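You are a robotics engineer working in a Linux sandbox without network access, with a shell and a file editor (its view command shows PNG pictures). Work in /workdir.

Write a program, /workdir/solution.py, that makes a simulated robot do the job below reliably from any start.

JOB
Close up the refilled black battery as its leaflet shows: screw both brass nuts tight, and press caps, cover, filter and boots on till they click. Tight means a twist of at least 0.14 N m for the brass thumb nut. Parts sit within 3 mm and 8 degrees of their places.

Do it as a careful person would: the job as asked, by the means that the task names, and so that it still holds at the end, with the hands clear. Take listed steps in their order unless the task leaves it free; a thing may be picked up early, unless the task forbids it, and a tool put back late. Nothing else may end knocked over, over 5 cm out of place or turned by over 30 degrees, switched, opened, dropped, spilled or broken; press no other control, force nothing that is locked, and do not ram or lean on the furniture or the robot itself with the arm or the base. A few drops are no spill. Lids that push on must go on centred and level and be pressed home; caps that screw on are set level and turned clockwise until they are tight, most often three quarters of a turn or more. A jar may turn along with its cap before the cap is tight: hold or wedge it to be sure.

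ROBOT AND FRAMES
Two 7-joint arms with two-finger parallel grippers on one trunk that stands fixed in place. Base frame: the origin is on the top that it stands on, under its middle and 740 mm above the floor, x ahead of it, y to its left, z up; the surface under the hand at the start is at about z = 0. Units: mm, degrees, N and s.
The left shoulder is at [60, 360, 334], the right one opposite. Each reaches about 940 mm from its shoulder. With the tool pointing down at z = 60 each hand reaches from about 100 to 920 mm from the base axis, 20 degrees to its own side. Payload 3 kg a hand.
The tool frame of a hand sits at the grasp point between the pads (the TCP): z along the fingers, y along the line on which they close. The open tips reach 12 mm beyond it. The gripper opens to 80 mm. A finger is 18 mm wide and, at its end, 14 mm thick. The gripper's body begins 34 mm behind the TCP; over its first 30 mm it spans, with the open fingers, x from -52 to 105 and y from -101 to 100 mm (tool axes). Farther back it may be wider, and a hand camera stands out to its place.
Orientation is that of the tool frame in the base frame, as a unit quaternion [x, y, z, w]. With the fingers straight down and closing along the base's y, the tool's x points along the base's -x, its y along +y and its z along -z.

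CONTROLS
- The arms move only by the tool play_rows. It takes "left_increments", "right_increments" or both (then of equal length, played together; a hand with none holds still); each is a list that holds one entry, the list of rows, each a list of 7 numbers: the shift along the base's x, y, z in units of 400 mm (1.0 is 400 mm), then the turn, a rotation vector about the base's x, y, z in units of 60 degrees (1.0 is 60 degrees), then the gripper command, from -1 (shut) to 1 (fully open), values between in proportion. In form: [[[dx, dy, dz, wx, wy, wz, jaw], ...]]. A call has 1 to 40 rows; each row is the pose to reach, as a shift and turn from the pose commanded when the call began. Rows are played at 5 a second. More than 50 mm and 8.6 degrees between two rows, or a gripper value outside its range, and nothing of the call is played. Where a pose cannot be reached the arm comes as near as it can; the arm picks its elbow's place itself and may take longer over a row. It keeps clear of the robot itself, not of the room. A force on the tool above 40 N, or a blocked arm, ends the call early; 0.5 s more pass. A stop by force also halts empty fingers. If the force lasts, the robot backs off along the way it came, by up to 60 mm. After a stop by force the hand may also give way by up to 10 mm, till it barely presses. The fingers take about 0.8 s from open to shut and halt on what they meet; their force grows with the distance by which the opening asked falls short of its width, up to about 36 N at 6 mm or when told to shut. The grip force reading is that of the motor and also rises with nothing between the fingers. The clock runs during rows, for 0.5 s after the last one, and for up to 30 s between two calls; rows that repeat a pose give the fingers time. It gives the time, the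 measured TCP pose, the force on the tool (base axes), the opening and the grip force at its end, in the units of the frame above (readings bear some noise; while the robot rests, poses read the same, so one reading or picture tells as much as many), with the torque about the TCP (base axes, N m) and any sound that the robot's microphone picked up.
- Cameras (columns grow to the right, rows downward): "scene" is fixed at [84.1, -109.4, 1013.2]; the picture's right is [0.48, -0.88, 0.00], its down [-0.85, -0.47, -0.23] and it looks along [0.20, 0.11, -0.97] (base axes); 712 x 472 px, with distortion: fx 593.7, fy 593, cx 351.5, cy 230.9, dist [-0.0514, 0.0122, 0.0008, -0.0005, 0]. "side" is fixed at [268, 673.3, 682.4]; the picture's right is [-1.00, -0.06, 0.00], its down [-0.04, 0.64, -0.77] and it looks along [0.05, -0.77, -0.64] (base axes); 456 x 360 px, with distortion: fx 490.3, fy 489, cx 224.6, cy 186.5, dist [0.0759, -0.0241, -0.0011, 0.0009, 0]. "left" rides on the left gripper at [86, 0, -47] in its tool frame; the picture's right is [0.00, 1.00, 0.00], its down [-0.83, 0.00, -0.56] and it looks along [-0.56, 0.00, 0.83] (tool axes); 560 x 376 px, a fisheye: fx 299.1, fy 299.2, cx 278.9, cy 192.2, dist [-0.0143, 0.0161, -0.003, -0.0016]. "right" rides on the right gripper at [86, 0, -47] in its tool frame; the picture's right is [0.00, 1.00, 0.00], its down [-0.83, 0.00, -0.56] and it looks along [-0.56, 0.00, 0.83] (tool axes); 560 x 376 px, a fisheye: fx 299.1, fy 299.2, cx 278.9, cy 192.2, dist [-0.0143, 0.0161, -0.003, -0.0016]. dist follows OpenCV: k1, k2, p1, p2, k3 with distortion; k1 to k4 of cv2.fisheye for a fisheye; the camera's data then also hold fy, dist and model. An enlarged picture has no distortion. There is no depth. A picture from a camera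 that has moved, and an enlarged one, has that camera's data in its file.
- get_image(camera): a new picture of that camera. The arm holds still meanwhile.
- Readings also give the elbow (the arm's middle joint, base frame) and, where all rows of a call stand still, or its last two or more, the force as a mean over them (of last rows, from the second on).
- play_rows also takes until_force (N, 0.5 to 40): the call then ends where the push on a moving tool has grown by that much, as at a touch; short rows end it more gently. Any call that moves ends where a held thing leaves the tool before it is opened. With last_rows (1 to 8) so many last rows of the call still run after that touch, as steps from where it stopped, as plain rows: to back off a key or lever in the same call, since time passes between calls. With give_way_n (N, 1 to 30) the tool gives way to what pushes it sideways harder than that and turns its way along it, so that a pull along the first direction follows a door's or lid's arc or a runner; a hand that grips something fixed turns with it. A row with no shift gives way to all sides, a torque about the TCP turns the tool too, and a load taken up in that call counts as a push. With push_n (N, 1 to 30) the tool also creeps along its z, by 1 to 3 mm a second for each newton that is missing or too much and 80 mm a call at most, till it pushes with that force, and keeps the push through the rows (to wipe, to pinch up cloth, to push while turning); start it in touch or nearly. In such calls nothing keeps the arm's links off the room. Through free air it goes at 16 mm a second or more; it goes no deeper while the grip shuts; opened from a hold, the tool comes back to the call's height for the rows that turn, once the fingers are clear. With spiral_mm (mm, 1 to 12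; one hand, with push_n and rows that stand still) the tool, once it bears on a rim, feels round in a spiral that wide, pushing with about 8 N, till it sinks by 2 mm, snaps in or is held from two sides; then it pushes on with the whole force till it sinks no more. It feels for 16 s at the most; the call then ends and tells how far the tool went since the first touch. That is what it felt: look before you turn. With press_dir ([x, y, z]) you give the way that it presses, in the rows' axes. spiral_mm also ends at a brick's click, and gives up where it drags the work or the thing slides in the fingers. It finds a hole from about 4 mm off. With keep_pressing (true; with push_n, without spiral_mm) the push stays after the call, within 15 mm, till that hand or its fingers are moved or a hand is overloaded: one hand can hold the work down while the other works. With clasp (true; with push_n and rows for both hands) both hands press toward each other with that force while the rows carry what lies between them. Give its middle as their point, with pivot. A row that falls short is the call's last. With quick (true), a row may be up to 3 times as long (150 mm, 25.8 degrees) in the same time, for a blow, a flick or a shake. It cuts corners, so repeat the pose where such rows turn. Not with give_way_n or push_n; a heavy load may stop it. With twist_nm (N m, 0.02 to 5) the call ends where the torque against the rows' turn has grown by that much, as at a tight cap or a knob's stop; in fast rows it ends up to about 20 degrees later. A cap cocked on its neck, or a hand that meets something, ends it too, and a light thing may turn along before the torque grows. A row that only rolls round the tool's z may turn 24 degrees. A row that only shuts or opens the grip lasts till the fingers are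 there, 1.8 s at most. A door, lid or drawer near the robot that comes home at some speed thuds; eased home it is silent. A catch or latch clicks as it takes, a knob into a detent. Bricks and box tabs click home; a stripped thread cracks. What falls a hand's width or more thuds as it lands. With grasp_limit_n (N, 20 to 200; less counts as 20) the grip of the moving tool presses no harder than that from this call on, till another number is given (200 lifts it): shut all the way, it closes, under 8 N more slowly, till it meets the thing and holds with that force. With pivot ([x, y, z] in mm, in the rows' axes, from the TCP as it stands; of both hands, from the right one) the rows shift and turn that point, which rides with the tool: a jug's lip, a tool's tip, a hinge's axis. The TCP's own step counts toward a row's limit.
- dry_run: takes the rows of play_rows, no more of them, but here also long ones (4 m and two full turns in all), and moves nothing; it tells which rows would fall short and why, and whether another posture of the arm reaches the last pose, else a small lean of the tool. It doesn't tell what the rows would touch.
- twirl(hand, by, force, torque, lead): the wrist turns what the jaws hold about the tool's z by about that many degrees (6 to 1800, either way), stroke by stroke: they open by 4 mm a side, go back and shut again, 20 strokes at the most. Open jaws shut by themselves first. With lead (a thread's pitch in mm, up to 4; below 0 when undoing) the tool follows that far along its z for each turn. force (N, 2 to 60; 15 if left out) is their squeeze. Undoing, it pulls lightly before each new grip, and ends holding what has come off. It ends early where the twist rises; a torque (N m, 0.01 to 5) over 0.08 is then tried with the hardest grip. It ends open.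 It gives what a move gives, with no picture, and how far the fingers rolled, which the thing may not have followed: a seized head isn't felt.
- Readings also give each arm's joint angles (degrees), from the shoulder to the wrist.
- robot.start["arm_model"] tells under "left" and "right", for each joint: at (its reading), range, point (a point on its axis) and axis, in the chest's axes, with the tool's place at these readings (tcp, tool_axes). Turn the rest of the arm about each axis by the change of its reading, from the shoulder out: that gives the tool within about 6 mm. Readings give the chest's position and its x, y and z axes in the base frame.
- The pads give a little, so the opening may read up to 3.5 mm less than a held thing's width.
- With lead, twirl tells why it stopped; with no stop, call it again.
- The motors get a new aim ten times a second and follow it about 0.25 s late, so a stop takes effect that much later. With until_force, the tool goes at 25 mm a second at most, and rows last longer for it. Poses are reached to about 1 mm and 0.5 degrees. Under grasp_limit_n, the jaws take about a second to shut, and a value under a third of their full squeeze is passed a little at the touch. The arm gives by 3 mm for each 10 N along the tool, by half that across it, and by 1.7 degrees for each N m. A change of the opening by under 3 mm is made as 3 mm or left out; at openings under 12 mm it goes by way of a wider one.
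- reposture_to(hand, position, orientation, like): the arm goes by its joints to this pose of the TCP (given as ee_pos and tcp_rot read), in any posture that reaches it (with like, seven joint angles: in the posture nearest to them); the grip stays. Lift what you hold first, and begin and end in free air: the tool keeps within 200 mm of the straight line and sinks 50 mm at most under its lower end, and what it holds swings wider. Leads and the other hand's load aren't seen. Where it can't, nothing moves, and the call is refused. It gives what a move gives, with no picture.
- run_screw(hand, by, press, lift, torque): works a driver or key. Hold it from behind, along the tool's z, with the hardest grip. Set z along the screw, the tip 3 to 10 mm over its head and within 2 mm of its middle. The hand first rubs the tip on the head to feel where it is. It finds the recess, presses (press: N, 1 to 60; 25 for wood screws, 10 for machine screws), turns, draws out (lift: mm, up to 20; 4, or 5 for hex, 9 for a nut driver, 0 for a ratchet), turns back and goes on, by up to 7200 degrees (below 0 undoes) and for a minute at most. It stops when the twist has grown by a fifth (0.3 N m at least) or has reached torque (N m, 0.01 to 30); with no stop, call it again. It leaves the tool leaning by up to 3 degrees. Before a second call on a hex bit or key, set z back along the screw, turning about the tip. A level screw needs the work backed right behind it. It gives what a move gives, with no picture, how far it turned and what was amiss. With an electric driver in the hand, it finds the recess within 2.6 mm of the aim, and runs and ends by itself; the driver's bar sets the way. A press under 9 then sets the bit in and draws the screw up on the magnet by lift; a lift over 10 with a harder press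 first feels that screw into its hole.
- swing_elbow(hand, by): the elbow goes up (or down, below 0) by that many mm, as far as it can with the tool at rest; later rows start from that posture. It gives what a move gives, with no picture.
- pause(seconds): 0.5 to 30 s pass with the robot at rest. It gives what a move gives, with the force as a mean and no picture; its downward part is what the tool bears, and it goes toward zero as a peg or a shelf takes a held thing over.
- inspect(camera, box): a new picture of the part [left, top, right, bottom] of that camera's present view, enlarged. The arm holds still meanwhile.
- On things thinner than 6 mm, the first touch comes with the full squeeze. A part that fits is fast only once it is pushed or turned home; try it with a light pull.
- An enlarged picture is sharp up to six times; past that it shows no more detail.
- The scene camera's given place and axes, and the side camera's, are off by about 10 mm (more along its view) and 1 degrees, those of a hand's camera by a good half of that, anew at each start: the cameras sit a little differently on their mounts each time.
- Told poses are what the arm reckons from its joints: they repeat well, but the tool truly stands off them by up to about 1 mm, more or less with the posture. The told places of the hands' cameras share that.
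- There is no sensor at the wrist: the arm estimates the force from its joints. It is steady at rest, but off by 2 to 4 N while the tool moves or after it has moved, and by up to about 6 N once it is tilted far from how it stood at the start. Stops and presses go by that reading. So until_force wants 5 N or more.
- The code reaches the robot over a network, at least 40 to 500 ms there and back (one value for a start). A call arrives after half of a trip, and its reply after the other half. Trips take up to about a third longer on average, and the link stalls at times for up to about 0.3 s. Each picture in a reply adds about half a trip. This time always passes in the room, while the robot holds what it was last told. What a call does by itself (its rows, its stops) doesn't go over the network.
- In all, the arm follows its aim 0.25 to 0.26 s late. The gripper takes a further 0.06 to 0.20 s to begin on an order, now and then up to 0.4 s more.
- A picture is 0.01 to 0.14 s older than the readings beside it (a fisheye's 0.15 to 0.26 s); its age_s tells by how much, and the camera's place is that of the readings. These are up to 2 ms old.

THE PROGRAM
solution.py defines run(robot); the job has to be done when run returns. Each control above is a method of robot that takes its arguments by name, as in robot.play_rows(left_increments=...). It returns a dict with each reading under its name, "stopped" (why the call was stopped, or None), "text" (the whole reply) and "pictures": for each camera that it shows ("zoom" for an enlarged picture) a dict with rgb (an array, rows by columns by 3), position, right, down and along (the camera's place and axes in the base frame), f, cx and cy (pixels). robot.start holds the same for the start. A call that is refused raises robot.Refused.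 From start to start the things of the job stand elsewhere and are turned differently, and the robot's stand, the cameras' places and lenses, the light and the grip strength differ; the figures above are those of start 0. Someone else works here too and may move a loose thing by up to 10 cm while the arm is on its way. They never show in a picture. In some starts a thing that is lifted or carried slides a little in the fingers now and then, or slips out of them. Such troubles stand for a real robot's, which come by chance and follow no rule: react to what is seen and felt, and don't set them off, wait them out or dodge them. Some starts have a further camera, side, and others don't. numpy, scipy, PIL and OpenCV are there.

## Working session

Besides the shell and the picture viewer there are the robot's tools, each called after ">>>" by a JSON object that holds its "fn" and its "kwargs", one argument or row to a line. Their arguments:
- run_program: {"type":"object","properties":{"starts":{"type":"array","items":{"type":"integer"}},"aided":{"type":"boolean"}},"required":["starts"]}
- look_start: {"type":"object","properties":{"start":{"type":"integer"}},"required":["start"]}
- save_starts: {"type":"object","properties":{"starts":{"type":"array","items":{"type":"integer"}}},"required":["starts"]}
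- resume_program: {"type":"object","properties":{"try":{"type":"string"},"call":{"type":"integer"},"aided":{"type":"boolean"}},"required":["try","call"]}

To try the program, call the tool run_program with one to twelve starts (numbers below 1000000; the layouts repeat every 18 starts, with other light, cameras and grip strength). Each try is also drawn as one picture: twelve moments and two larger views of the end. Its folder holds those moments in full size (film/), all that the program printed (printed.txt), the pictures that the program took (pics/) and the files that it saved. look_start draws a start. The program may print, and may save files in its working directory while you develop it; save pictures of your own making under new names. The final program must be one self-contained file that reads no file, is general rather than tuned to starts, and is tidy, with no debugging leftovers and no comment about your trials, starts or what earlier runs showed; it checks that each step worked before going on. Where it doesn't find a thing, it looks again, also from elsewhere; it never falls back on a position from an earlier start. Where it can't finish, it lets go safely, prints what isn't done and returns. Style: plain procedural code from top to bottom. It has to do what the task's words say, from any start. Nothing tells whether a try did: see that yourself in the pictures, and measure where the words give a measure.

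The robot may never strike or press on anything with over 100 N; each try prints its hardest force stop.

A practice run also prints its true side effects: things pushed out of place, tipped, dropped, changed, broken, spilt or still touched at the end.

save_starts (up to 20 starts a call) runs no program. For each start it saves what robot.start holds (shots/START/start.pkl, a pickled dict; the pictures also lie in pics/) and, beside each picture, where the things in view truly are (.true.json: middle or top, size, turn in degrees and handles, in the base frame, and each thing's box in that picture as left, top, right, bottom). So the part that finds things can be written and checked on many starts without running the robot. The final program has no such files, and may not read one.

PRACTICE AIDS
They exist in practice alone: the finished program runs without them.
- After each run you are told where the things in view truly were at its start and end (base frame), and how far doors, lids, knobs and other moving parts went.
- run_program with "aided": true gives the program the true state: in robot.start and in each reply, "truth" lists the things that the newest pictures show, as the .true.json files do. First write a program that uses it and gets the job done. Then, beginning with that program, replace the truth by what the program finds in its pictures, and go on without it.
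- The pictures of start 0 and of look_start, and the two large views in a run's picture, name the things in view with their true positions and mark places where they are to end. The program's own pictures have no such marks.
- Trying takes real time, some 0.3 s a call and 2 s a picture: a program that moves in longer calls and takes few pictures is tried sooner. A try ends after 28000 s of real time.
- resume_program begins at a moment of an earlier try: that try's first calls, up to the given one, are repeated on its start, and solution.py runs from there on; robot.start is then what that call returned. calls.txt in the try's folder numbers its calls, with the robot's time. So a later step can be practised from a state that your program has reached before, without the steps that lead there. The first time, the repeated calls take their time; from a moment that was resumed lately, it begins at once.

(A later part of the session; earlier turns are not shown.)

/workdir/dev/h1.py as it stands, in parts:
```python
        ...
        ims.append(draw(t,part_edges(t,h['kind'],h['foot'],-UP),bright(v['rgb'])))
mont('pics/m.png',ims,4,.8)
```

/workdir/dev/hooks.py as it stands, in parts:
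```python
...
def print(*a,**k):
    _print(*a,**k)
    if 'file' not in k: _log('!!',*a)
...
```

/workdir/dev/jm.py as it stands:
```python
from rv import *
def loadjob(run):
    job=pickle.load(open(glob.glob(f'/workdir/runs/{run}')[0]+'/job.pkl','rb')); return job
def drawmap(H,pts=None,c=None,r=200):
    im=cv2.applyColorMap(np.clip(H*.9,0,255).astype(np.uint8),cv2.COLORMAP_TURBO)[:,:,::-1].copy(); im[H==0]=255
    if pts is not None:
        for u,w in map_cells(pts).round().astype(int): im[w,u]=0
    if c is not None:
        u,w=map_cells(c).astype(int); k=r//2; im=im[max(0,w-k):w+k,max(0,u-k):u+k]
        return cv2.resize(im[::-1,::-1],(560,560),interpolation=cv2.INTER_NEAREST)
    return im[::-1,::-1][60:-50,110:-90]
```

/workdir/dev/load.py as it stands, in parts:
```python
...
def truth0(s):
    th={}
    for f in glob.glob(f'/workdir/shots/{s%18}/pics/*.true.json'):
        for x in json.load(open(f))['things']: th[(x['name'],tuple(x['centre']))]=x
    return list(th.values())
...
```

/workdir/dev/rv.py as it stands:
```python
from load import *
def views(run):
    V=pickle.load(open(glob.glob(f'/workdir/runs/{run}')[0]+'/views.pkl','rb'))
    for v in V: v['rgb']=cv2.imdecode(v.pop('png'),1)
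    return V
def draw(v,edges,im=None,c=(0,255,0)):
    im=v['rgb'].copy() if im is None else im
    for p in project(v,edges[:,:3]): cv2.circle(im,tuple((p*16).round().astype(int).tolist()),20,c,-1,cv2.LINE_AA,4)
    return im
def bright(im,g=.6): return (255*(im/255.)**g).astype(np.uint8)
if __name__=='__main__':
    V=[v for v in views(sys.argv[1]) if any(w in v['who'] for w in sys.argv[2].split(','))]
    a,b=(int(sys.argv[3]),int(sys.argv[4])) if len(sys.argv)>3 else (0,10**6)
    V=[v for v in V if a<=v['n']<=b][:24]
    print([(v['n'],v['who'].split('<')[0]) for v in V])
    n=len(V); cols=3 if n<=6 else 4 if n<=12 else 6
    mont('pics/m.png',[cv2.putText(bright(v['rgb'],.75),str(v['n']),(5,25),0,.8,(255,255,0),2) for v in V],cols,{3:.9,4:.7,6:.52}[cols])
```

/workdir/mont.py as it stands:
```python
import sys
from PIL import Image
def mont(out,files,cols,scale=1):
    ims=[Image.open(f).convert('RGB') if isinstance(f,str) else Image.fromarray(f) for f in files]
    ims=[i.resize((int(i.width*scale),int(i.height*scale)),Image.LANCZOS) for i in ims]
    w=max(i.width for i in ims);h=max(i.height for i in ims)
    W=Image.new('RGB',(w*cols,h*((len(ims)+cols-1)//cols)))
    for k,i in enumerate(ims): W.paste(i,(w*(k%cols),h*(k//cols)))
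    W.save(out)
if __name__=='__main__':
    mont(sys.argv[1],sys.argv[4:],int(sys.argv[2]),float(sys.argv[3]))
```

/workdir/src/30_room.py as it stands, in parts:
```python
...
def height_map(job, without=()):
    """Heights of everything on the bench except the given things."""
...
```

>>> {"fn": "run_program", "kwargs": {
  "starts": [18,19,20,21,22,25,26,28,29,31,33,34],
  "aided": true
}}

```text
start 18: the program ran to its end; ended at 747 s after 394 calls; force stops 0; side effects: none; picture: runs/016_start18/film.png
truly, at the start (base frame, mm): refilled battery middle [305.0, 13.0, 58.0], turned 96.0 degrees; terminal spacer middle [248.0, -257.0, 5.0], turned -154.0 degrees; terminal spacer middle [325.0, -209.0, 5.0], turned -71.0 degrees; rubber valve cap middle [385.0, 208.0, 6.0], turned 132.0 degrees; rubber valve cap middle [204.0, 106.0, 6.0], turned -94.0 degrees; rubber valve cap middle [209.0, 1.0, 6.0], turned 18.0 degrees; rubber valve cap middle [216.0, 46.0, 6.0], turned 117.0 degrees; rubber valve cap middle [171.0, 117.0, 6.0], turned -31.0 degrees; rubber valve cap middle [159.0, 184.0, 6.0], turned -177.0 degrees; long valve cover middle [413.0, 69.0, 7.0], turned -100.0 degrees; white vent filter middle [110.0, 26.0, 9.0], turned -26.0 degrees; brass thumb nut middle [284.0, 141.0, 6.0], turned 70.0 degrees; brass thumb nut middle [359.0, -166.0, 6.0], turned -42.0 degrees; red terminal boot middle [171.0, 50.0, 15.0], turned 145.0 degrees; black terminal boot middle [349.0, -257.0, 15.0], turned -1.0 degrees; leaflet middle [589.0, -37.0, 133.0], turned -87.0 degrees
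truly, at the end (base frame, mm): refilled battery middle [304.0, 13.0, 58.0], turned 96.0 degrees; terminal spacer middle [248.0, -257.0, 5.0], turned -154.0 degrees; terminal spacer middle [281.0, -51.0, 99.0], turned -83.0 degrees; rubber valve cap middle [330.0, -44.0, 86.0], turned 116.0 degrees; rubber valve cap middle [322.0, 26.0, 86.0], turned -7.0 degrees; rubber valve cap middle [320.0, 50.0, 86.0], turned 28.0 degrees; rubber valve cap middle [317.0, 73.0, 86.0], turned 49.0 degrees; rubber valve cap middle [325.0, 3.0, 86.0], turned -51.0 degrees; rubber valve cap middle [327.0, -20.0, 86.0], turned 159.0 degrees; long valve cover middle [323.0, 15.0, 87.0], turned -84.0 degrees; white vent filter middle [274.0, 9.0, 95.0], turned -32.0 degrees; brass thumb nut middle [284.0, 141.0, 6.0], turned 70.0 degrees; brass thumb nut middle [385.0, -163.0, 6.0], turned -47.0 degrees; red terminal boot middle [171.0, 50.0, 15.0], turned 145.0 degrees; black terminal boot middle [429.0, -208.0, 15.0], turned 42.0 degrees; lantern handle middle [278.0, 510.0, 147.0], turned -78.0 degrees
spacer: no hand can get at the spacer
spacer: no hand can get at the spacer
spacer: no hand can get at the spacer
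spacer: no hand can get at the spacer
spacer: no hand can get at the spacer
spacer: no hand can get at the spacer
spacer: no hand can get at the spacer
Not done: spacer, nut, nut, black boot, red boot

start 19: the program ran to its end; ended at 541 s after 292 calls; force stops 0; side effects: none; picture: runs/016_start19/film.png
truly, at the start (base frame, mm): refilled battery middle [228.0, -80.0, 58.0], turned -85.0 degrees; terminal spacer middle [120.0, -168.0, 5.0], turned -69.0 degrees; terminal spacer middle [91.0, 0.0, 5.0], turned 20.0 degrees; rubber valve cap middle [198.0, 122.0, 6.0], turned -62.0 degrees; rubber valve cap middle [440.0, 117.0, 6.0], turned -37.0 degrees; rubber valve cap middle [307.0, -129.0, 6.0], turned 129.0 degrees; rubber valve cap middle [142.0, 131.0, 6.0], turned 157.0 degrees; rubber valve cap middle [309.0, -69.0, 6.0], turned 167.0 degrees; rubber valve cap middle [60.0, -56.0, 6.0], turned 155.0 degrees; long valve cover middle [319.0, 234.0, 7.0], turned -80.0 degrees; white vent filter middle [259.0, 57.0, 9.0], turned 147.0 degrees; brass thumb nut middle [141.0, -66.0, 6.0], turned 107.0 degrees; brass thumb nut middle [297.0, -205.0, 6.0], turned -123.0 degrees; red terminal boot middle [21.0, -100.0, 15.0], turned 156.0 degrees; black terminal boot middle [334.0, -292.0, 15.0], turned 146.0 degrees; leaflet middle [555.0, -145.0, 133.0], turned -87.0 degrees
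truly, at the end (base frame, mm): refilled battery middle [228.0, -80.0, 58.0], turned -85.0 degrees; terminal spacer middle [120.0, -168.0, 5.0], turned -69.0 degrees; terminal spacer middle [91.0, 0.0, 5.0], turned 20.0 degrees; rubber valve cap middle [207.0, -46.0, 86.0], turned -38.0 degrees; rubber valve cap middle [205.0, -23.0, 86.0], turned -102.0 degrees; rubber valve cap middle [307.0, -129.0, 6.0], turned 129.0 degrees; rubber valve cap middle [209.0, -69.0, 86.0], turned 152.0 degrees; rubber valve cap middle [309.0, -69.0, 6.0], turned 167.0 degrees; rubber valve cap middle [60.0, -56.0, 6.0], turned 155.0 degrees; long valve cover middle [319.0, 234.0, 7.0], turned -80.0 degrees; white vent filter middle [259.0, 57.0, 9.0], turned 147.0 degrees; brass thumb nut middle [141.0, -66.0, 6.0], turned 107.0 degrees; brass thumb nut middle [297.0, -205.0, 6.0], turned -123.0 degrees; red terminal boot middle [21.0, -100.0, 15.0], turned 156.0 degrees; black terminal boot middle [334.0, -292.0, 15.0], turned 146.0 degrees
cap: the cap is no longer where it was seen
cap: the cap is no longer where it was seen
cap: the cap is no longer where it was seen
cap: the cap is no longer where it was seen
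cap: the cap is no longer where it was seen
cap: the cap is no longer where it was seen
cap: the cap is no longer where it was seen
Not done: cap, cap, cap, cover, filter, spacer, spacer, nut, nut, black boot, red boot

start 20: the program ran to its end; ended at 348 s after 192 calls; force stops 0; side effects: sb cap1 is still touched; picture: runs/016_start20/film.png
truly, at the start (base frame, mm): refilled battery middle [152.0, -78.0, 58.0], turned 154.0 degrees; terminal spacer middle [186.0, 66.0, 5.0], turned 163.0 degrees; terminal spacer middle [340.0, -122.0, 5.0], turned -28.0 degrees; rubber valve cap middle [245.0, 35.0, 6.0], turned 8.0 degrees; rubber valve cap middle [226.0, -178.0, 6.0], turned -71.0 degrees; rubber valve cap middle [369.0, -70.0, 6.0], turned 38.0 degrees; rubber valve cap middle [-3.0, -198.0, 6.0], turned 154.0 degrees; rubber valve cap middle [382.0, 16.0, 6.0], turned -52.0 degrees; rubber valve cap middle [355.0, -238.0, 6.0], turned -14.0 degrees; long valve cover middle [331.0, 77.0, 7.0], turned -90.0 degrees; white vent filter middle [186.0, -298.0, 9.0], turned -85.0 degrees; brass thumb nut middle [290.0, -259.0, 6.0], turned 98.0 degrees; brass thumb nut middle [158.0, -250.0, 6.0], turned -143.0 degrees; red terminal boot middle [243.0, -244.0, 15.0], turned 106.0 degrees; black terminal boot middle [375.0, -293.0, 15.0], turned 41.0 degrees; leaflet middle [553.0, -54.0, 133.0], turned -86.0 degrees
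truly, at the end (base frame, mm): refilled battery middle [152.0, -78.0, 58.0], turned 154.0 degrees; terminal spacer middle [186.0, 66.0, 5.0], turned 163.0 degrees; terminal spacer middle [340.0, -122.0, 5.0], turned -28.0 degrees; rubber valve cap middle [192.0, -76.0, 86.0], turned 90.0 degrees; rubber valve cap middle [226.0, -177.0, 157.0], turned -71.0 degrees; rubber valve cap middle [171.0, -66.0, 86.0], turned -28.0 degrees; rubber valve cap middle [-3.0, -198.0, 6.0], turned 154.0 degrees; rubber valve cap middle [150.0, -55.0, 86.0], turned -76.0 degrees; rubber valve cap middle [213.0, -87.0, 86.0], turned 75.0 degrees; long valve cover middle [331.0, 77.0, 7.0], turned -90.0 degrees; white vent filter middle [186.0, -298.0, 9.0], turned -85.0 degrees; brass thumb nut middle [290.0, -259.0, 6.0], turned 98.0 degrees; brass thumb nut middle [158.0, -250.0, 6.0], turned -143.0 degrees; red terminal boot middle [243.0, -244.0, 15.0], turned 106.0 degrees; black terminal boot middle [375.0, -293.0, 15.0], turned 41.0 degrees; plate pack middle [215.0, -416.0, 60.0], turned -90.0 degrees
cap: there is no free spot for the cap
cap: there is no free spot for the cap
cap: there is no free spot for the cap
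cap: there is no free spot for the cap
cap: there is no free spot for the cap
cap: there is no free spot for the cap
cap: there is no free spot for the cap
withdrawing: there is no free spot for the cap
withdrawing: there is no free spot for the cap
withdrawing: there is no free spot for the cap
Not done: cap, cap, cover, filter, spacer, spacer, nut, nut, black boot, red boot

start 21: the program ran to its end; ended at 717 s after 411 calls; force stops 1, the hardest at 42 N; side effects: none; picture: runs/016_start21/film.png
truly, at the start (base frame, mm): refilled battery middle [214.0, -45.0, 58.0], turned 114.0 degrees; terminal spacer middle [114.0, -65.0, 5.0], turned -130.0 degrees; terminal spacer middle [94.0, -113.0, 5.0], turned -61.0 degrees; rubber valve cap middle [383.0, 111.0, 6.0], turned 177.0 degrees; rubber valve cap middle [410.0, -43.0, 6.0], turned 86.0 degrees; rubber valve cap middle [154.0, 152.0, 6.0], turned -132.0 degrees; rubber valve cap middle [60.0, -214.0, 6.0], turned 94.0 degrees; rubber valve cap middle [276.0, -201.0, 6.0], turned -174.0 degrees; rubber valve cap middle [384.0, -78.0, 6.0], turned -115.0 degrees; long valve cover middle [237.0, 161.0, 7.0], turned -96.0 degrees; white vent filter middle [364.0, -173.0, 9.0], turned 60.0 degrees; brass thumb nut middle [333.0, -303.0, 6.0], turned 86.0 degrees; brass thumb nut middle [330.0, -111.0, 6.0], turned -168.0 degrees; red terminal boot middle [320.0, -46.0, 15.0], turned 117.0 degrees; black terminal boot middle [114.0, -205.0, 15.0], turned 52.0 degrees; leaflet middle [544.0, -167.0, 133.0], turned -91.0 degrees
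truly, at the end (base frame, mm): refilled battery middle [214.0, -45.0, 58.0], turned 114.0 degrees; terminal spacer middle [114.0, -65.0, 5.0], turned -130.0 degrees; terminal spacer middle [212.0, -113.0, 99.0], turned -72.0 degrees; rubber valve cap middle [236.0, -48.0, 86.0], turned 18.0 degrees; rubber valve cap middle [217.0, -5.0, 86.0], turned -109.0 degrees; rubber valve cap middle [207.0, 16.0, 86.0], turned 122.0 degrees; rubber valve cap middle [246.0, -69.0, 86.0], turned -30.0 degrees; rubber valve cap middle [227.0, -27.0, 86.0], turned -144.0 degrees; long valve cover middle [232.0, -37.0, 87.0], turned -65.0 degrees; white vent filter middle [186.0, -58.0, 95.0], turned -94.0 degrees; brass thumb nut middle [333.0, -303.0, 6.0], turned 86.0 degrees; brass thumb nut middle [330.0, -111.0, 6.0], turned -168.0 degrees; red terminal boot middle [320.0, -46.0, 15.0], turned 117.0 degrees; black terminal boot middle [326.0, -213.0, 15.0], turned 62.0 degrees
spacer: no hand can get at the spacer
spacer: no hand can get at the spacer
spacer: no hand can get at the spacer
spacer: no hand can get at the spacer
spacer: no hand can get at the spacer
spacer: no hand can get at the spacer
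spacer: no hand can get at the spacer
Not done: spacer, nut, nut, black boot, red boot

start 22: the program ran to its end; ended at 1465 s after 693 calls; force stops 0; side effects: none; picture: runs/016_start22/film.png
truly, at the start (base frame, mm): refilled battery middle [261.0, -30.0, 58.0], turned -101.0 degrees; terminal spacer middle [358.0, 87.0, 5.0], turned 176.0 degrees; terminal spacer middle [149.0, 8.0, 5.0], turned 50.0 degrees; rubber valve cap middle [398.0, 0.0, 6.0], turned 83.0 degrees; rubber valve cap middle [352.0, 181.0, 6.0], turned -33.0 degrees; rubber valve cap middle [398.0, 55.0, 6.0], turned 76.0 degrees; rubber valve cap middle [254.0, 138.0, 6.0], turned 163.0 degrees; rubber valve cap middle [210.0, 184.0, 6.0], turned -179.0 degrees; rubber valve cap middle [241.0, 261.0, 6.0], turned 127.0 degrees; long valve cover middle [126.0, 198.0, 7.0], turned 89.0 degrees; white vent filter middle [432.0, 18.0, 9.0], turned 64.0 degrees; brass thumb nut middle [348.0, -47.0, 6.0], turned -102.0 degrees; brass thumb nut middle [352.0, -185.0, 6.0], turned 35.0 degrees; red terminal boot middle [130.0, -148.0, 15.0], turned 163.0 degrees; black terminal boot middle [403.0, -64.0, 15.0], turned 16.0 degrees; leaflet middle [611.0, -10.0, 133.0], turned -83.0 degrees
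truly, at the end (base frame, mm): refilled battery middle [261.0, -30.0, 58.0], turned -101.0 degrees; terminal spacer middle [302.0, 26.0, 98.0], turned 166.0 degrees; terminal spacer middle [280.0, -95.0, 98.0], turned 19.0 degrees; rubber valve cap middle [245.0, -15.0, 86.0], turned 100.0 degrees; rubber valve cap middle [249.0, 9.0, 86.0], turned -52.0 degrees; rubber valve cap middle [254.0, 32.0, 86.0], turned 4.0 degrees; rubber valve cap middle [241.0, -38.0, 86.0], turned 154.0 degrees; rubber valve cap middle [232.0, -84.0, 86.0], turned 161.0 degrees; rubber valve cap middle [236.0, -61.0, 86.0], turned 101.0 degrees; long valve cover middle [243.0, -26.0, 87.0], turned 79.0 degrees; white vent filter middle [292.0, -35.0, 95.0], turned 64.0 degrees; brass thumb nut middle [280.0, -95.0, 108.0], turned -76.0 degrees; brass thumb nut middle [302.0, 25.0, 108.0], turned 25.0 degrees; red terminal boot middle [302.0, 25.0, 105.0], turned 175.0 degrees; black terminal boot middle [280.0, -95.0, 105.0], turned 75.0 degrees; lantern handle middle [278.0, 510.0, 147.0], turned -78.0 degrees
cap: stopped in row 6 (left hand): the held thing left the tool; the commanded pose is now the measured one
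cap: the cap slipped out of the fingers
cap: no hand can get at the cap
The battery is closed up.

start 25: the program ran to its end; ended at 688 s after 485 calls; force stops 1, the hardest at 52 N; side effects: none; picture: runs/016_start25/film.png
truly, at the start (base frame, mm): refilled battery middle [170.0, 28.0, 58.0], turned -24.0 degrees; terminal spacer middle [133.0, 134.0, 5.0], turned -17.0 degrees; terminal spacer middle [265.0, -196.0, 5.0], turned -15.0 degrees; rubber valve cap middle [397.0, -68.0, 6.0], turned -90.0 degrees; rubber valve cap middle [220.0, 271.0, 6.0], turned -47.0 degrees; rubber valve cap middle [61.0, 175.0, 6.0], turned -20.0 degrees; rubber valve cap middle [304.0, 201.0, 6.0], turned 53.0 degrees; rubber valve cap middle [327.0, 28.0, 6.0], turned 138.0 degrees; rubber valve cap middle [331.0, -23.0, 6.0], turned 64.0 degrees; long valve cover middle [407.0, 229.0, 7.0], turned -110.0 degrees; white vent filter middle [186.0, -111.0, 9.0], turned -123.0 degrees; brass thumb nut middle [470.0, -202.0, 6.0], turned -23.0 degrees; brass thumb nut middle [328.0, 159.0, 6.0], turned 34.0 degrees; red terminal boot middle [343.0, -129.0, 15.0], turned -88.0 degrees; black terminal boot middle [289.0, -141.0, 15.0], turned 150.0 degrees; leaflet middle [621.0, 46.0, 133.0], turned -89.0 degrees
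truly, at the end (base frame, mm): refilled battery middle [171.0, 30.0, 58.0], turned -24.0 degrees; terminal spacer middle [133.0, 134.0, 5.0], turned -17.0 degrees; terminal spacer middle [127.0, 83.0, 99.0], turned -60.0 degrees; rubber valve cap middle [131.0, 27.0, 86.0], turned -25.0 degrees; rubber valve cap middle [195.0, -2.0, 86.0], turned -82.0 degrees; rubber valve cap middle [216.0, -11.0, 86.0], turned 10.0 degrees; rubber valve cap middle [109.0, 37.0, 86.0], turned 100.0 degrees; rubber valve cap middle [174.0, 8.0, 86.0], turned 151.0 degrees; rubber valve cap middle [152.0, 18.0, 86.0], turned 90.0 degrees; long valve cover middle [163.0, 13.0, 87.0], turned -24.0 degrees; white vent filter middle [183.0, 58.0, 95.0], turned -88.0 degrees; brass thumb nut middle [470.0, -202.0, 6.0], turned -23.0 degrees; brass thumb nut middle [328.0, 159.0, 6.0], turned 34.0 degrees; red terminal boot middle [343.0, -129.0, 15.0], turned -88.0 degrees; black terminal boot middle [289.0, -141.0, 15.0], turned 150.0 degrees; lantern handle middle [278.0, 510.0, 147.0], turned -78.0 degrees
spacer: no hand can get at the spacer
spacer: no hand can get at the spacer
spacer: no hand can get at the spacer
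spacer: no hand can get at the spacer
spacer: no hand can get at the spacer
spacer: no hand can get at the spacer
spacer: no hand can get at the spacer
Not done: spacer, nut, nut, black boot, red boot

start 26: the program ran to its end; ended at 328 s after 269 calls; force stops 0; side effects: none; picture: runs/016_start26/film.png
truly, at the start (base frame, mm): refilled battery middle [56.0, 160.0, 58.0], turned -121.0 degrees; terminal spacer middle [287.0, 265.0, 5.0], turned 55.0 degrees; terminal spacer middle [342.0, 361.0, 5.0], turned -16.0 degrees; rubber valve cap middle [335.0, 104.0, 6.0], turned -174.0 degrees; rubber valve cap middle [165.0, 442.0, 6.0], turned 67.0 degrees; rubber valve cap middle [73.0, 517.0, 6.0], turned 160.0 degrees; rubber valve cap middle [283.0, 332.0, 6.0], turned -34.0 degrees; rubber valve cap middle [214.0, 104.0, 6.0], turned -47.0 degrees; rubber valve cap middle [220.0, 342.0, 6.0], turned 88.0 degrees; long valve cover middle [253.0, 472.0, 7.0], turned 90.0 degrees; white vent filter middle [224.0, 301.0, 9.0], turned 163.0 degrees; brass thumb nut middle [340.0, 402.0, 6.0], turned 33.0 degrees; brass thumb nut middle [325.0, 9.0, 6.0], turned -133.0 degrees; red terminal boot middle [382.0, 122.0, 15.0], turned 83.0 degrees; black terminal boot middle [117.0, 24.0, 15.0], turned 57.0 degrees; leaflet middle [539.0, 177.0, 133.0], turned -91.0 degrees
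truly, at the end (base frame, mm): refilled battery middle [56.0, 160.0, 58.0], turned -121.0 degrees; terminal spacer middle [287.0, 265.0, 5.0], turned 55.0 degrees; terminal spacer middle [342.0, 361.0, 5.0], turned -16.0 degrees; rubber valve cap middle [311.0, 104.0, 6.0], turned 169.0 degrees; rubber valve cap middle [165.0, 442.0, 6.0], turned 67.0 degrees; rubber valve cap middle [73.0, 517.0, 6.0], turned 160.0 degrees; rubber valve cap middle [283.0, 332.0, 6.0], turned -34.0 degrees; rubber valve cap middle [213.0, 104.0, 6.0], turned -48.0 degrees; rubber valve cap middle [220.0, 342.0, 6.0], turned 88.0 degrees; long valve cover middle [253.0, 472.0, 7.0], turned 90.0 degrees; white vent filter middle [224.0, 301.0, 9.0], turned 163.0 degrees; brass thumb nut middle [340.0, 402.0, 6.0], turned 33.0 degrees; brass thumb nut middle [325.0, 9.0, 6.0], turned -133.0 degrees; red terminal boot middle [382.0, 122.0, 15.0], turned 83.0 degrees; black terminal boot middle [117.0, 24.0, 15.0], turned 57.0 degrees
cap: the cap's place is out of this hand's reach
cap: the cap slipped out of the fingers
cap: the cap's place is out of this hand's reach
cap: the cap's place is out of this hand's reach
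cap: the cap's place is out of this hand's reach
cap: the cap's place is out of this hand's reach
cap: the cap's place is out of this hand's reach
Not done: cap, cap, cap, cap, cap, cap, cover, filter, spacer, spacer, nut, nut, black boot, red boot

start 28: the program ran to its end; ended at 1436 s after 676 calls; force stops 1, the hardest at 49 N; side effects: none; picture: runs/016_start28/film.png
truly, at the start (base frame, mm): refilled battery middle [271.0, -16.0, 58.0], turned -93.0 degrees; terminal spacer middle [362.0, -16.0, 5.0], turned -106.0 degrees; terminal spacer middle [389.0, -154.0, 5.0], turned 120.0 degrees; rubber valve cap middle [283.0, -156.0, 6.0], turned -17.0 degrees; rubber valve cap middle [451.0, -34.0, 6.0], turned -140.0 degrees; rubber valve cap middle [313.0, 228.0, 6.0], turned 4.0 degrees; rubber valve cap middle [166.0, 78.0, 6.0], turned -13.0 degrees; rubber valve cap middle [177.0, -6.0, 6.0], turned -89.0 degrees; rubber valve cap middle [49.0, 149.0, 6.0], turned -163.0 degrees; long valve cover middle [429.0, 80.0, 7.0], turned 107.0 degrees; white vent filter middle [228.0, -161.0, 9.0], turned -29.0 degrees; brass thumb nut middle [88.0, -108.0, 6.0], turned 137.0 degrees; brass thumb nut middle [376.0, -56.0, 6.0], turned -180.0 degrees; red terminal boot middle [253.0, -251.0, 15.0], turned 173.0 degrees; black terminal boot middle [451.0, -142.0, 15.0], turned -139.0 degrees; leaflet middle [591.0, 0.0, 133.0], turned -88.0 degrees
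truly, at the end (base frame, mm): refilled battery middle [273.0, -16.0, 58.0], turned -93.0 degrees; terminal spacer middle [300.0, -78.0, 98.0], turned -86.0 degrees; terminal spacer middle [307.0, 44.0, 98.0], turned 117.0 degrees; rubber valve cap middle [254.0, -26.0, 86.0], turned -18.0 degrees; rubber valve cap middle [256.0, 21.0, 86.0], turned -74.0 degrees; rubber valve cap middle [258.0, 44.0, 86.0], turned -15.0 degrees; rubber valve cap middle [255.0, -3.0, 86.0], turned 70.0 degrees; rubber valve cap middle [252.0, -50.0, 86.0], turned -164.0 degrees; long valve cover middle [254.0, -15.0, 87.0], turned 87.0 degrees; white vent filter middle [304.0, -17.0, 95.0], turned 118.0 degrees; brass thumb nut middle [300.0, -78.0, 108.0], turned 167.0 degrees; brass thumb nut middle [307.0, 44.0, 108.0], turned -123.0 degrees; red terminal boot middle [307.0, 44.0, 105.0], turned 103.0 degrees; black terminal boot middle [300.0, -78.0, 105.0], turned 165.0 degrees; lantern handle middle [278.0, 510.0, 147.0], turned -78.0 degrees; steel knurled nut middle [287.0, 468.0, 138.0], turned -78.0 degrees
The battery is closed up.

start 29: the program ran to its end; ended at 585 s after 465 calls; force stops 0; side effects: none; picture: runs/016_start29/film.png
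truly, at the start (base frame, mm): refilled battery middle [332.0, -65.0, 58.0], turned 178.0 degrees; terminal spacer middle [202.0, -110.0, 5.0], turned 178.0 degrees; terminal spacer middle [510.0, -245.0, 5.0], turned -74.0 degrees; rubber valve cap middle [261.0, -155.0, 6.0], turned 108.0 degrees; rubber valve cap middle [196.0, 9.0, 6.0], turned -175.0 degrees; rubber valve cap middle [119.0, -97.0, 6.0], turned -86.0 degrees; rubber valve cap middle [146.0, 253.0, 6.0], turned 98.0 degrees; rubber valve cap middle [220.0, 192.0, 6.0], turned 63.0 degrees; rubber valve cap middle [180.0, 145.0, 6.0], turned 6.0 degrees; long valve cover middle [394.0, 73.0, 7.0], turned -180.0 degrees; white vent filter middle [252.0, 145.0, 9.0], turned -164.0 degrees; brass thumb nut middle [265.0, 63.0, 6.0], turned -118.0 degrees; brass thumb nut middle [88.0, -45.0, 6.0], turned 69.0 degrees; red terminal boot middle [436.0, 137.0, 15.0], turned 43.0 degrees; black terminal boot middle [208.0, -155.0, 15.0], turned -147.0 degrees; steel knurled nut middle [287.0, 468.0, 138.0], turned -78.0 degrees
truly, at the end (base frame, mm): refilled battery middle [332.0, -65.0, 58.0], turned 178.0 degrees; terminal spacer middle [202.0, -110.0, 5.0], turned 178.0 degrees; terminal spacer middle [510.0, -245.0, 5.0], turned -74.0 degrees; rubber valve cap middle [160.0, -203.0, 6.0], turned -12.0 degrees; rubber valve cap middle [345.0, -46.0, 86.0], turned 83.0 degrees; rubber valve cap middle [298.0, -44.0, 86.0], turned -25.0 degrees; rubber valve cap middle [321.0, -45.0, 86.0], turned 152.0 degrees; rubber valve cap middle [392.0, -47.0, 86.0], turned -57.0 degrees; rubber valve cap middle [368.0, -47.0, 86.0], turned -119.0 degrees; long valve cover middle [394.0, 73.0, 7.0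], turned -180.0 degrees; white vent filter middle [252.0, 145.0, 9.0], turned -164.0 degrees; brass thumb nut middle [265.0, 63.0, 6.0], turned -118.0 degrees; brass thumb nut middle [88.0, -45.0, 6.0], turned 69.0 degrees; red terminal boot middle [436.0, 137.0, 15.0], turned 43.0 degrees; black terminal boot middle [208.0, -155.0, 15.0], turned -147.0 degrees; plate pack middle [265.0, -316.0, 60.0], turned -90.0 degrees
cap: the cap is no longer where it was seen
cap: the arm fell short of its aim
cap: the arm fell short of its aim
cap: the arm fell short of its aim
cap: the arm fell short of its aim
cap: the arm fell short of its aim
cap: the arm fell short of its aim
cap: the arm fell short of its aim
withdrawing: the arm fell short of its aim
withdrawing: the arm fell short of its aim
withdrawing: the arm fell short of its aim
Not done: cap, cover, filter, spacer, spacer, nut, nut, black boot, red boot

start 31: the program ran to its end; ended at 563 s after 388 calls; force stops 0; side effects: none; picture: runs/016_start31/film.png
truly, at the start (base frame, mm): refilled battery middle [301.0, -122.0, 58.0], turned 8.0 degrees; terminal spacer middle [233.0, 101.0, 5.0], turned 28.0 degrees; terminal spacer middle [193.0, -184.0, 5.0], turned -56.0 degrees; rubber valve cap middle [237.0, 141.0, 6.0], turned -43.0 degrees; rubber valve cap middle [407.0, 138.0, 6.0], turned 178.0 degrees; rubber valve cap middle [143.0, 68.0, 6.0], turned 12.0 degrees; rubber valve cap middle [397.0, 179.0, 6.0], turned 169.0 degrees; rubber valve cap middle [278.0, 236.0, 6.0], turned -15.0 degrees; rubber valve cap middle [43.0, 75.0, 6.0], turned -73.0 degrees; long valve cover middle [385.0, 37.0, 7.0], turned -94.0 degrees; white vent filter middle [374.0, -253.0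, 9.0], turned -80.0 degrees; brass thumb nut middle [424.0, -231.0, 6.0], turned 165.0 degrees; brass thumb nut middle [316.0, -246.0, 6.0], turned 141.0 degrees; red terminal boot middle [282.0, 36.0, 15.0], turned 128.0 degrees; black terminal boot middle [287.0, -38.0, 15.0], turned 81.0 degrees; plate pack middle [371.0, -316.0, 60.0], turned -90.0 degrees
truly, at the end (base frame, mm): refilled battery middle [301.0, -122.0, 58.0], turned 8.0 degrees; terminal spacer middle [233.0, 101.0, 5.0], turned 28.0 degrees; terminal spacer middle [193.0, -184.0, 5.0], turned -56.0 degrees; rubber valve cap middle [315.0, -140.0, 86.0], turned -49.0 degrees; rubber valve cap middle [269.0, -146.0, 86.0], turned 86.0 degrees; rubber valve cap middle [292.0, -143.0, 86.0], turned -40.0 degrees; rubber valve cap middle [246.0, -150.0, 86.0], turned 67.0 degrees; rubber valve cap middle [362.0, -133.0, 86.0], turned 66.0 degrees; rubber valve cap middle [339.0, -136.0, 86.0], turned 134.0 degrees; long valve cover middle [304.0, -141.0, 87.0], turned -172.0 degrees; white vent filter middle [374.0, -253.0, 9.0], turned -80.0 degrees; brass thumb nut middle [424.0, -231.0, 6.0], turned 165.0 degrees; brass thumb nut middle [316.0, -246.0, 6.0], turned 141.0 degrees; red terminal boot middle [282.0, 36.0, 15.0], turned 128.0 degrees; black terminal boot middle [287.0, -38.0, 15.0], turned 81.0 degrees; lantern handle middle [278.0, 510.0, 147.0], turned -78.0 degrees
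filter: no hand can get at the filter
filter: no hand can get at the filter
filter: no hand can get at the filter
filter: no hand can get at the filter
filter: no hand can get at the filter
filter: no hand can get at the filter
filter: no hand can get at the filter
Not done: filter, spacer, spacer, nut, nut, black boot, red boot

start 33: the program ran to its end; ended at 763 s after 439 calls; force stops 0; side effects: none; picture: runs/016_start33/film.png
truly, at the start (base frame, mm): refilled battery middle [136.0, 115.0, 58.0], turned 16.0 degrees; terminal spacer middle [421.0, -192.0, 5.0], turned -91.0 degrees; terminal spacer middle [238.0, -321.0, 5.0], turned -45.0 degrees; rubber valve cap middle [474.0, -46.0, 6.0], turned 66.0 degrees; rubber valve cap middle [245.0, -265.0, 6.0], turned -5.0 degrees; rubber valve cap middle [465.0, -162.0, 6.0], turned -15.0 degrees; rubber valve cap middle [379.0, -232.0, 6.0], turned -168.0 degrees; rubber valve cap middle [273.0, 85.0, 6.0], turned 23.0 degrees; rubber valve cap middle [180.0, 6.0, 6.0], turned -149.0 degrees; long valve cover middle [374.0, 131.0, 7.0], turned -64.0 degrees; white vent filter middle [255.0, -127.0, 9.0], turned 49.0 degrees; brass thumb nut middle [88.0, -97.0, 6.0], turned -127.0 degrees; brass thumb nut middle [310.0, -332.0, 6.0], turned 37.0 degrees; red terminal boot middle [355.0, -53.0, 15.0], turned 12.0 degrees; black terminal boot middle [425.0, -233.0, 15.0], turned -139.0 degrees; leaflet middle [623.0, -54.0, 133.0], turned -87.0 degrees
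truly, at the end (base frame, mm): refilled battery middle [136.0, 114.0, 58.0], turned 16.0 degrees; terminal spacer middle [415.0, -160.0, 5.0], turned -85.0 degrees; terminal spacer middle [238.0, -321.0, 5.0], turned -45.0 degrees; rubber valve cap middle [108.0, 86.0, 86.0], turned -118.0 degrees; rubber valve cap middle [198.0, 113.0, 86.0], turned -67.0 degrees; rubber valve cap middle [130.0, 93.0, 86.0], turned -8.0 degrees; rubber valve cap middle [153.0, 99.0, 86.0], turned -177.0 degrees; rubber valve cap middle [176.0, 106.0, 86.0], turned -86.0 degrees; rubber valve cap middle [85.0, 80.0, 86.0], turned -62.0 degrees; long valve cover middle [142.0, 96.0, 87.0], turned 16.0 degrees; white vent filter middle [128.0, 144.0, 95.0], turned 78.0 degrees; brass thumb nut middle [88.0, -97.0, 6.0], turned -127.0 degrees; brass thumb nut middle [310.0, -332.0, 6.0], turned 37.0 degrees; red terminal boot middle [355.0, -53.0, 15.0], turned 12.0 degrees; black terminal boot middle [425.0, -233.0, 15.0], turned -139.0 degrees
cap: the cap is no longer where it was seen
spacer: the spacer's place is out of this hand's reach
spacer: the spacer's place is out of this hand's reach
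spacer: the spacer's place is out of this hand's reach
spacer: the spacer's place is out of this hand's reach
spacer: the spacer's place is out of this hand's reach
spacer: the spacer's place is out of this hand's reach
spacer: the spacer's place is out of this hand's reach
Not done: spacer, spacer, nut, nut, black boot, red boot

start 34: the program ran to its end; ended at 1209 s after 837 calls; force stops 1, the hardest at 40 N; side effects: sb cap2 is still touched; picture: runs/016_start34/film.png
truly, at the start (base frame, mm): refilled battery middle [292.0, -64.0, 58.0], turned 90.0 degrees; terminal spacer middle [431.0, -211.0, 5.0], turned -168.0 degrees; terminal spacer middle [201.0, -139.0, 5.0], turned -178.0 degrees; rubber valve cap middle [91.0, 160.0, 6.0], turned -95.0 degrees; rubber valve cap middle [237.0, 158.0, 6.0], turned 160.0 degrees; rubber valve cap middle [178.0, 141.0, 6.0], turned 96.0 degrees; rubber valve cap middle [135.0, -107.0, 6.0], turned -125.0 degrees; rubber valve cap middle [179.0, -98.0, 6.0], turned -140.0 degrees; rubber valve cap middle [386.0, 85.0, 6.0], turned 159.0 degrees; long valve cover middle [441.0, 39.0, 7.0], turned 85.0 degrees; white vent filter middle [281.0, -276.0, 9.0], turned 63.0 degrees; brass thumb nut middle [80.0, -242.0, 6.0], turned -173.0 degrees; brass thumb nut middle [309.0, 42.0, 6.0], turned -103.0 degrees; red terminal boot middle [367.0, -183.0, 15.0], turned 121.0 degrees; black terminal boot middle [207.0, -200.0, 15.0], turned -41.0 degrees; leaflet middle [582.0, 460.0, 133.0], turned -90.0 degrees
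truly, at the end (base frame, mm): refilled battery middle [292.0, -64.0, 58.0], turned 90.0 degrees; terminal spacer middle [431.0, -211.0, 5.0], turned -168.0 degrees; terminal spacer middle [201.0, -139.0, 5.0], turned -178.0 degrees; rubber valve cap middle [310.0, -28.0, 86.0], turned -102.0 degrees; rubber valve cap middle [311.0, -52.0, 86.0], turned 140.0 degrees; rubber valve cap middle [309.0, -1.0, 167.0], turned -141.0 degrees; rubber valve cap middle [311.0, -75.0, 86.0], turned -78.0 degrees; rubber valve cap middle [311.0, -99.0, 86.0], turned 140.0 degrees; rubber valve cap middle [311.0, -122.0, 86.0], turned -121.0 degrees; long valve cover middle [441.0, 39.0, 7.0], turned 85.0 degrees; white vent filter middle [281.0, -276.0, 9.0], turned 63.0 degrees; brass thumb nut middle [80.0, -242.0, 6.0], turned -173.0 degrees; brass thumb nut middle [309.0, 42.0, 6.0], turned -103.0 degrees; red terminal boot middle [367.0, -183.0, 15.0], turned 121.0 degrees; black terminal boot middle [207.0, -200.0, 15.0], turned -41.0 degrees; leaflet middle [604.0, -95.0, 133.0], turned -89.0 degrees
cap: stopped in row 6 (right hand): the held thing left the tool; the commanded pose is now the measured one
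cap: the cap slipped out of the fingers
cap: no cap is to be seen
cap: the cap does not go onto its place
cap: the cap does not go onto its place
cap: the cap does not go onto its place
cap: the cap does not go onto its place
cap: the cap does not go onto its place
cap: there is no free spot for the cap
withdrawing: there is no free spot for the cap
withdrawing: there is no free spot for the cap
withdrawing: there is no free spot for the cap
Not done: cap, cover, filter, spacer, spacer, nut, nut, black boot, red boot
```

```bash
cd /workdir && cat dev/load.py && cat > dev/s2.py <<'EOF'
from jm import *
ims=[]
for s in sys.argv[1:]:
    job=loadjob(s); H=height_map(job)
    im=np.ascontiguousarray(drawmap(H)); cv2.putText(im,s,(5,20),0,.6,(255,255,255),2); ims.append(im)
mont('pics/m.png',ims,3,.8)
EOF
python3 dev/s2.py 016_start18 016_start20 016_start21 016_start25 016_start31 016_start34
```

```text
import glob,pickle,json,time,sys
sys.path.insert(0,'/workdir')
from mont import mont
for f in sorted(glob.glob('/workdir/src/*.py')): exec(compile(open(f).read(),f,'exec'))
np.set_printoptions(precision=2,suppress=True,linewidth=170)
def truth0(s):
    th={}
    for f in glob.glob(f'/workdir/shots/{s%18}/pics/*.true.json'):
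        for x in json.load(open(f))['things']: th[(x['name'],tuple(x['centre']))]=x
    return list(th.values())
NAMES={'rubber valve cap':'cap','white vent filter':'filter','terminal spacer':'spacer','brass thumb nut':'nut','black terminal boot':'black boot','red terminal boot':'red boot','long valve cover':'cover'}
```

View /workdir/pics/m.png

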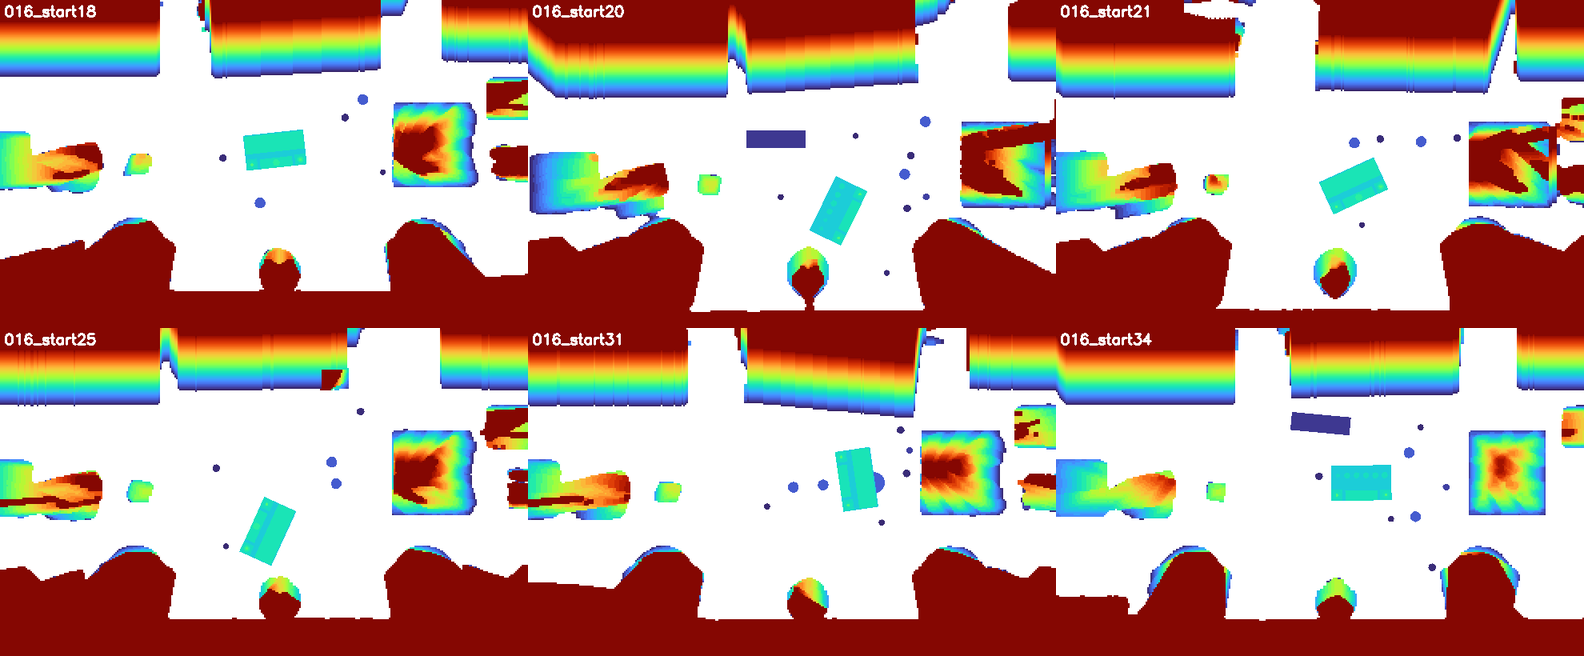

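```bash
cd /workdir && cat > dev/s3.py <<'EOF'
from jm import *
for s in (0,13):
  for t in truth0(s):
    if t['name'] not in NAMES and t['centre'][1]<-250: print(s,t['name'],t['centre'],t['size'],t['yaw'],t['foot_top_z'])
V=views('016_start18'); 
vs=[v for v in V if v['who'].startswith('look_down') and v['hand']=='right']
from PIL import Image
ims=[vs[0]['rgb'],vs[5]['rgb'],vs[7]['rgb']]
for s in (0,13,3):
    f=glob.glob(f'shots/{s}/pics/*side.png')
    if f: ims.append(np.array(Image.open(f[0]).convert('RGB')))
mont('pics/m.png',ims[:4],2,1.1)
EOF
python3 dev/s3.py
```

```text
13 plate pack [371.0, -316.0, 60.0] [23.0, 74.0, 104.0] -90.0 [8.0, 112.0]
```

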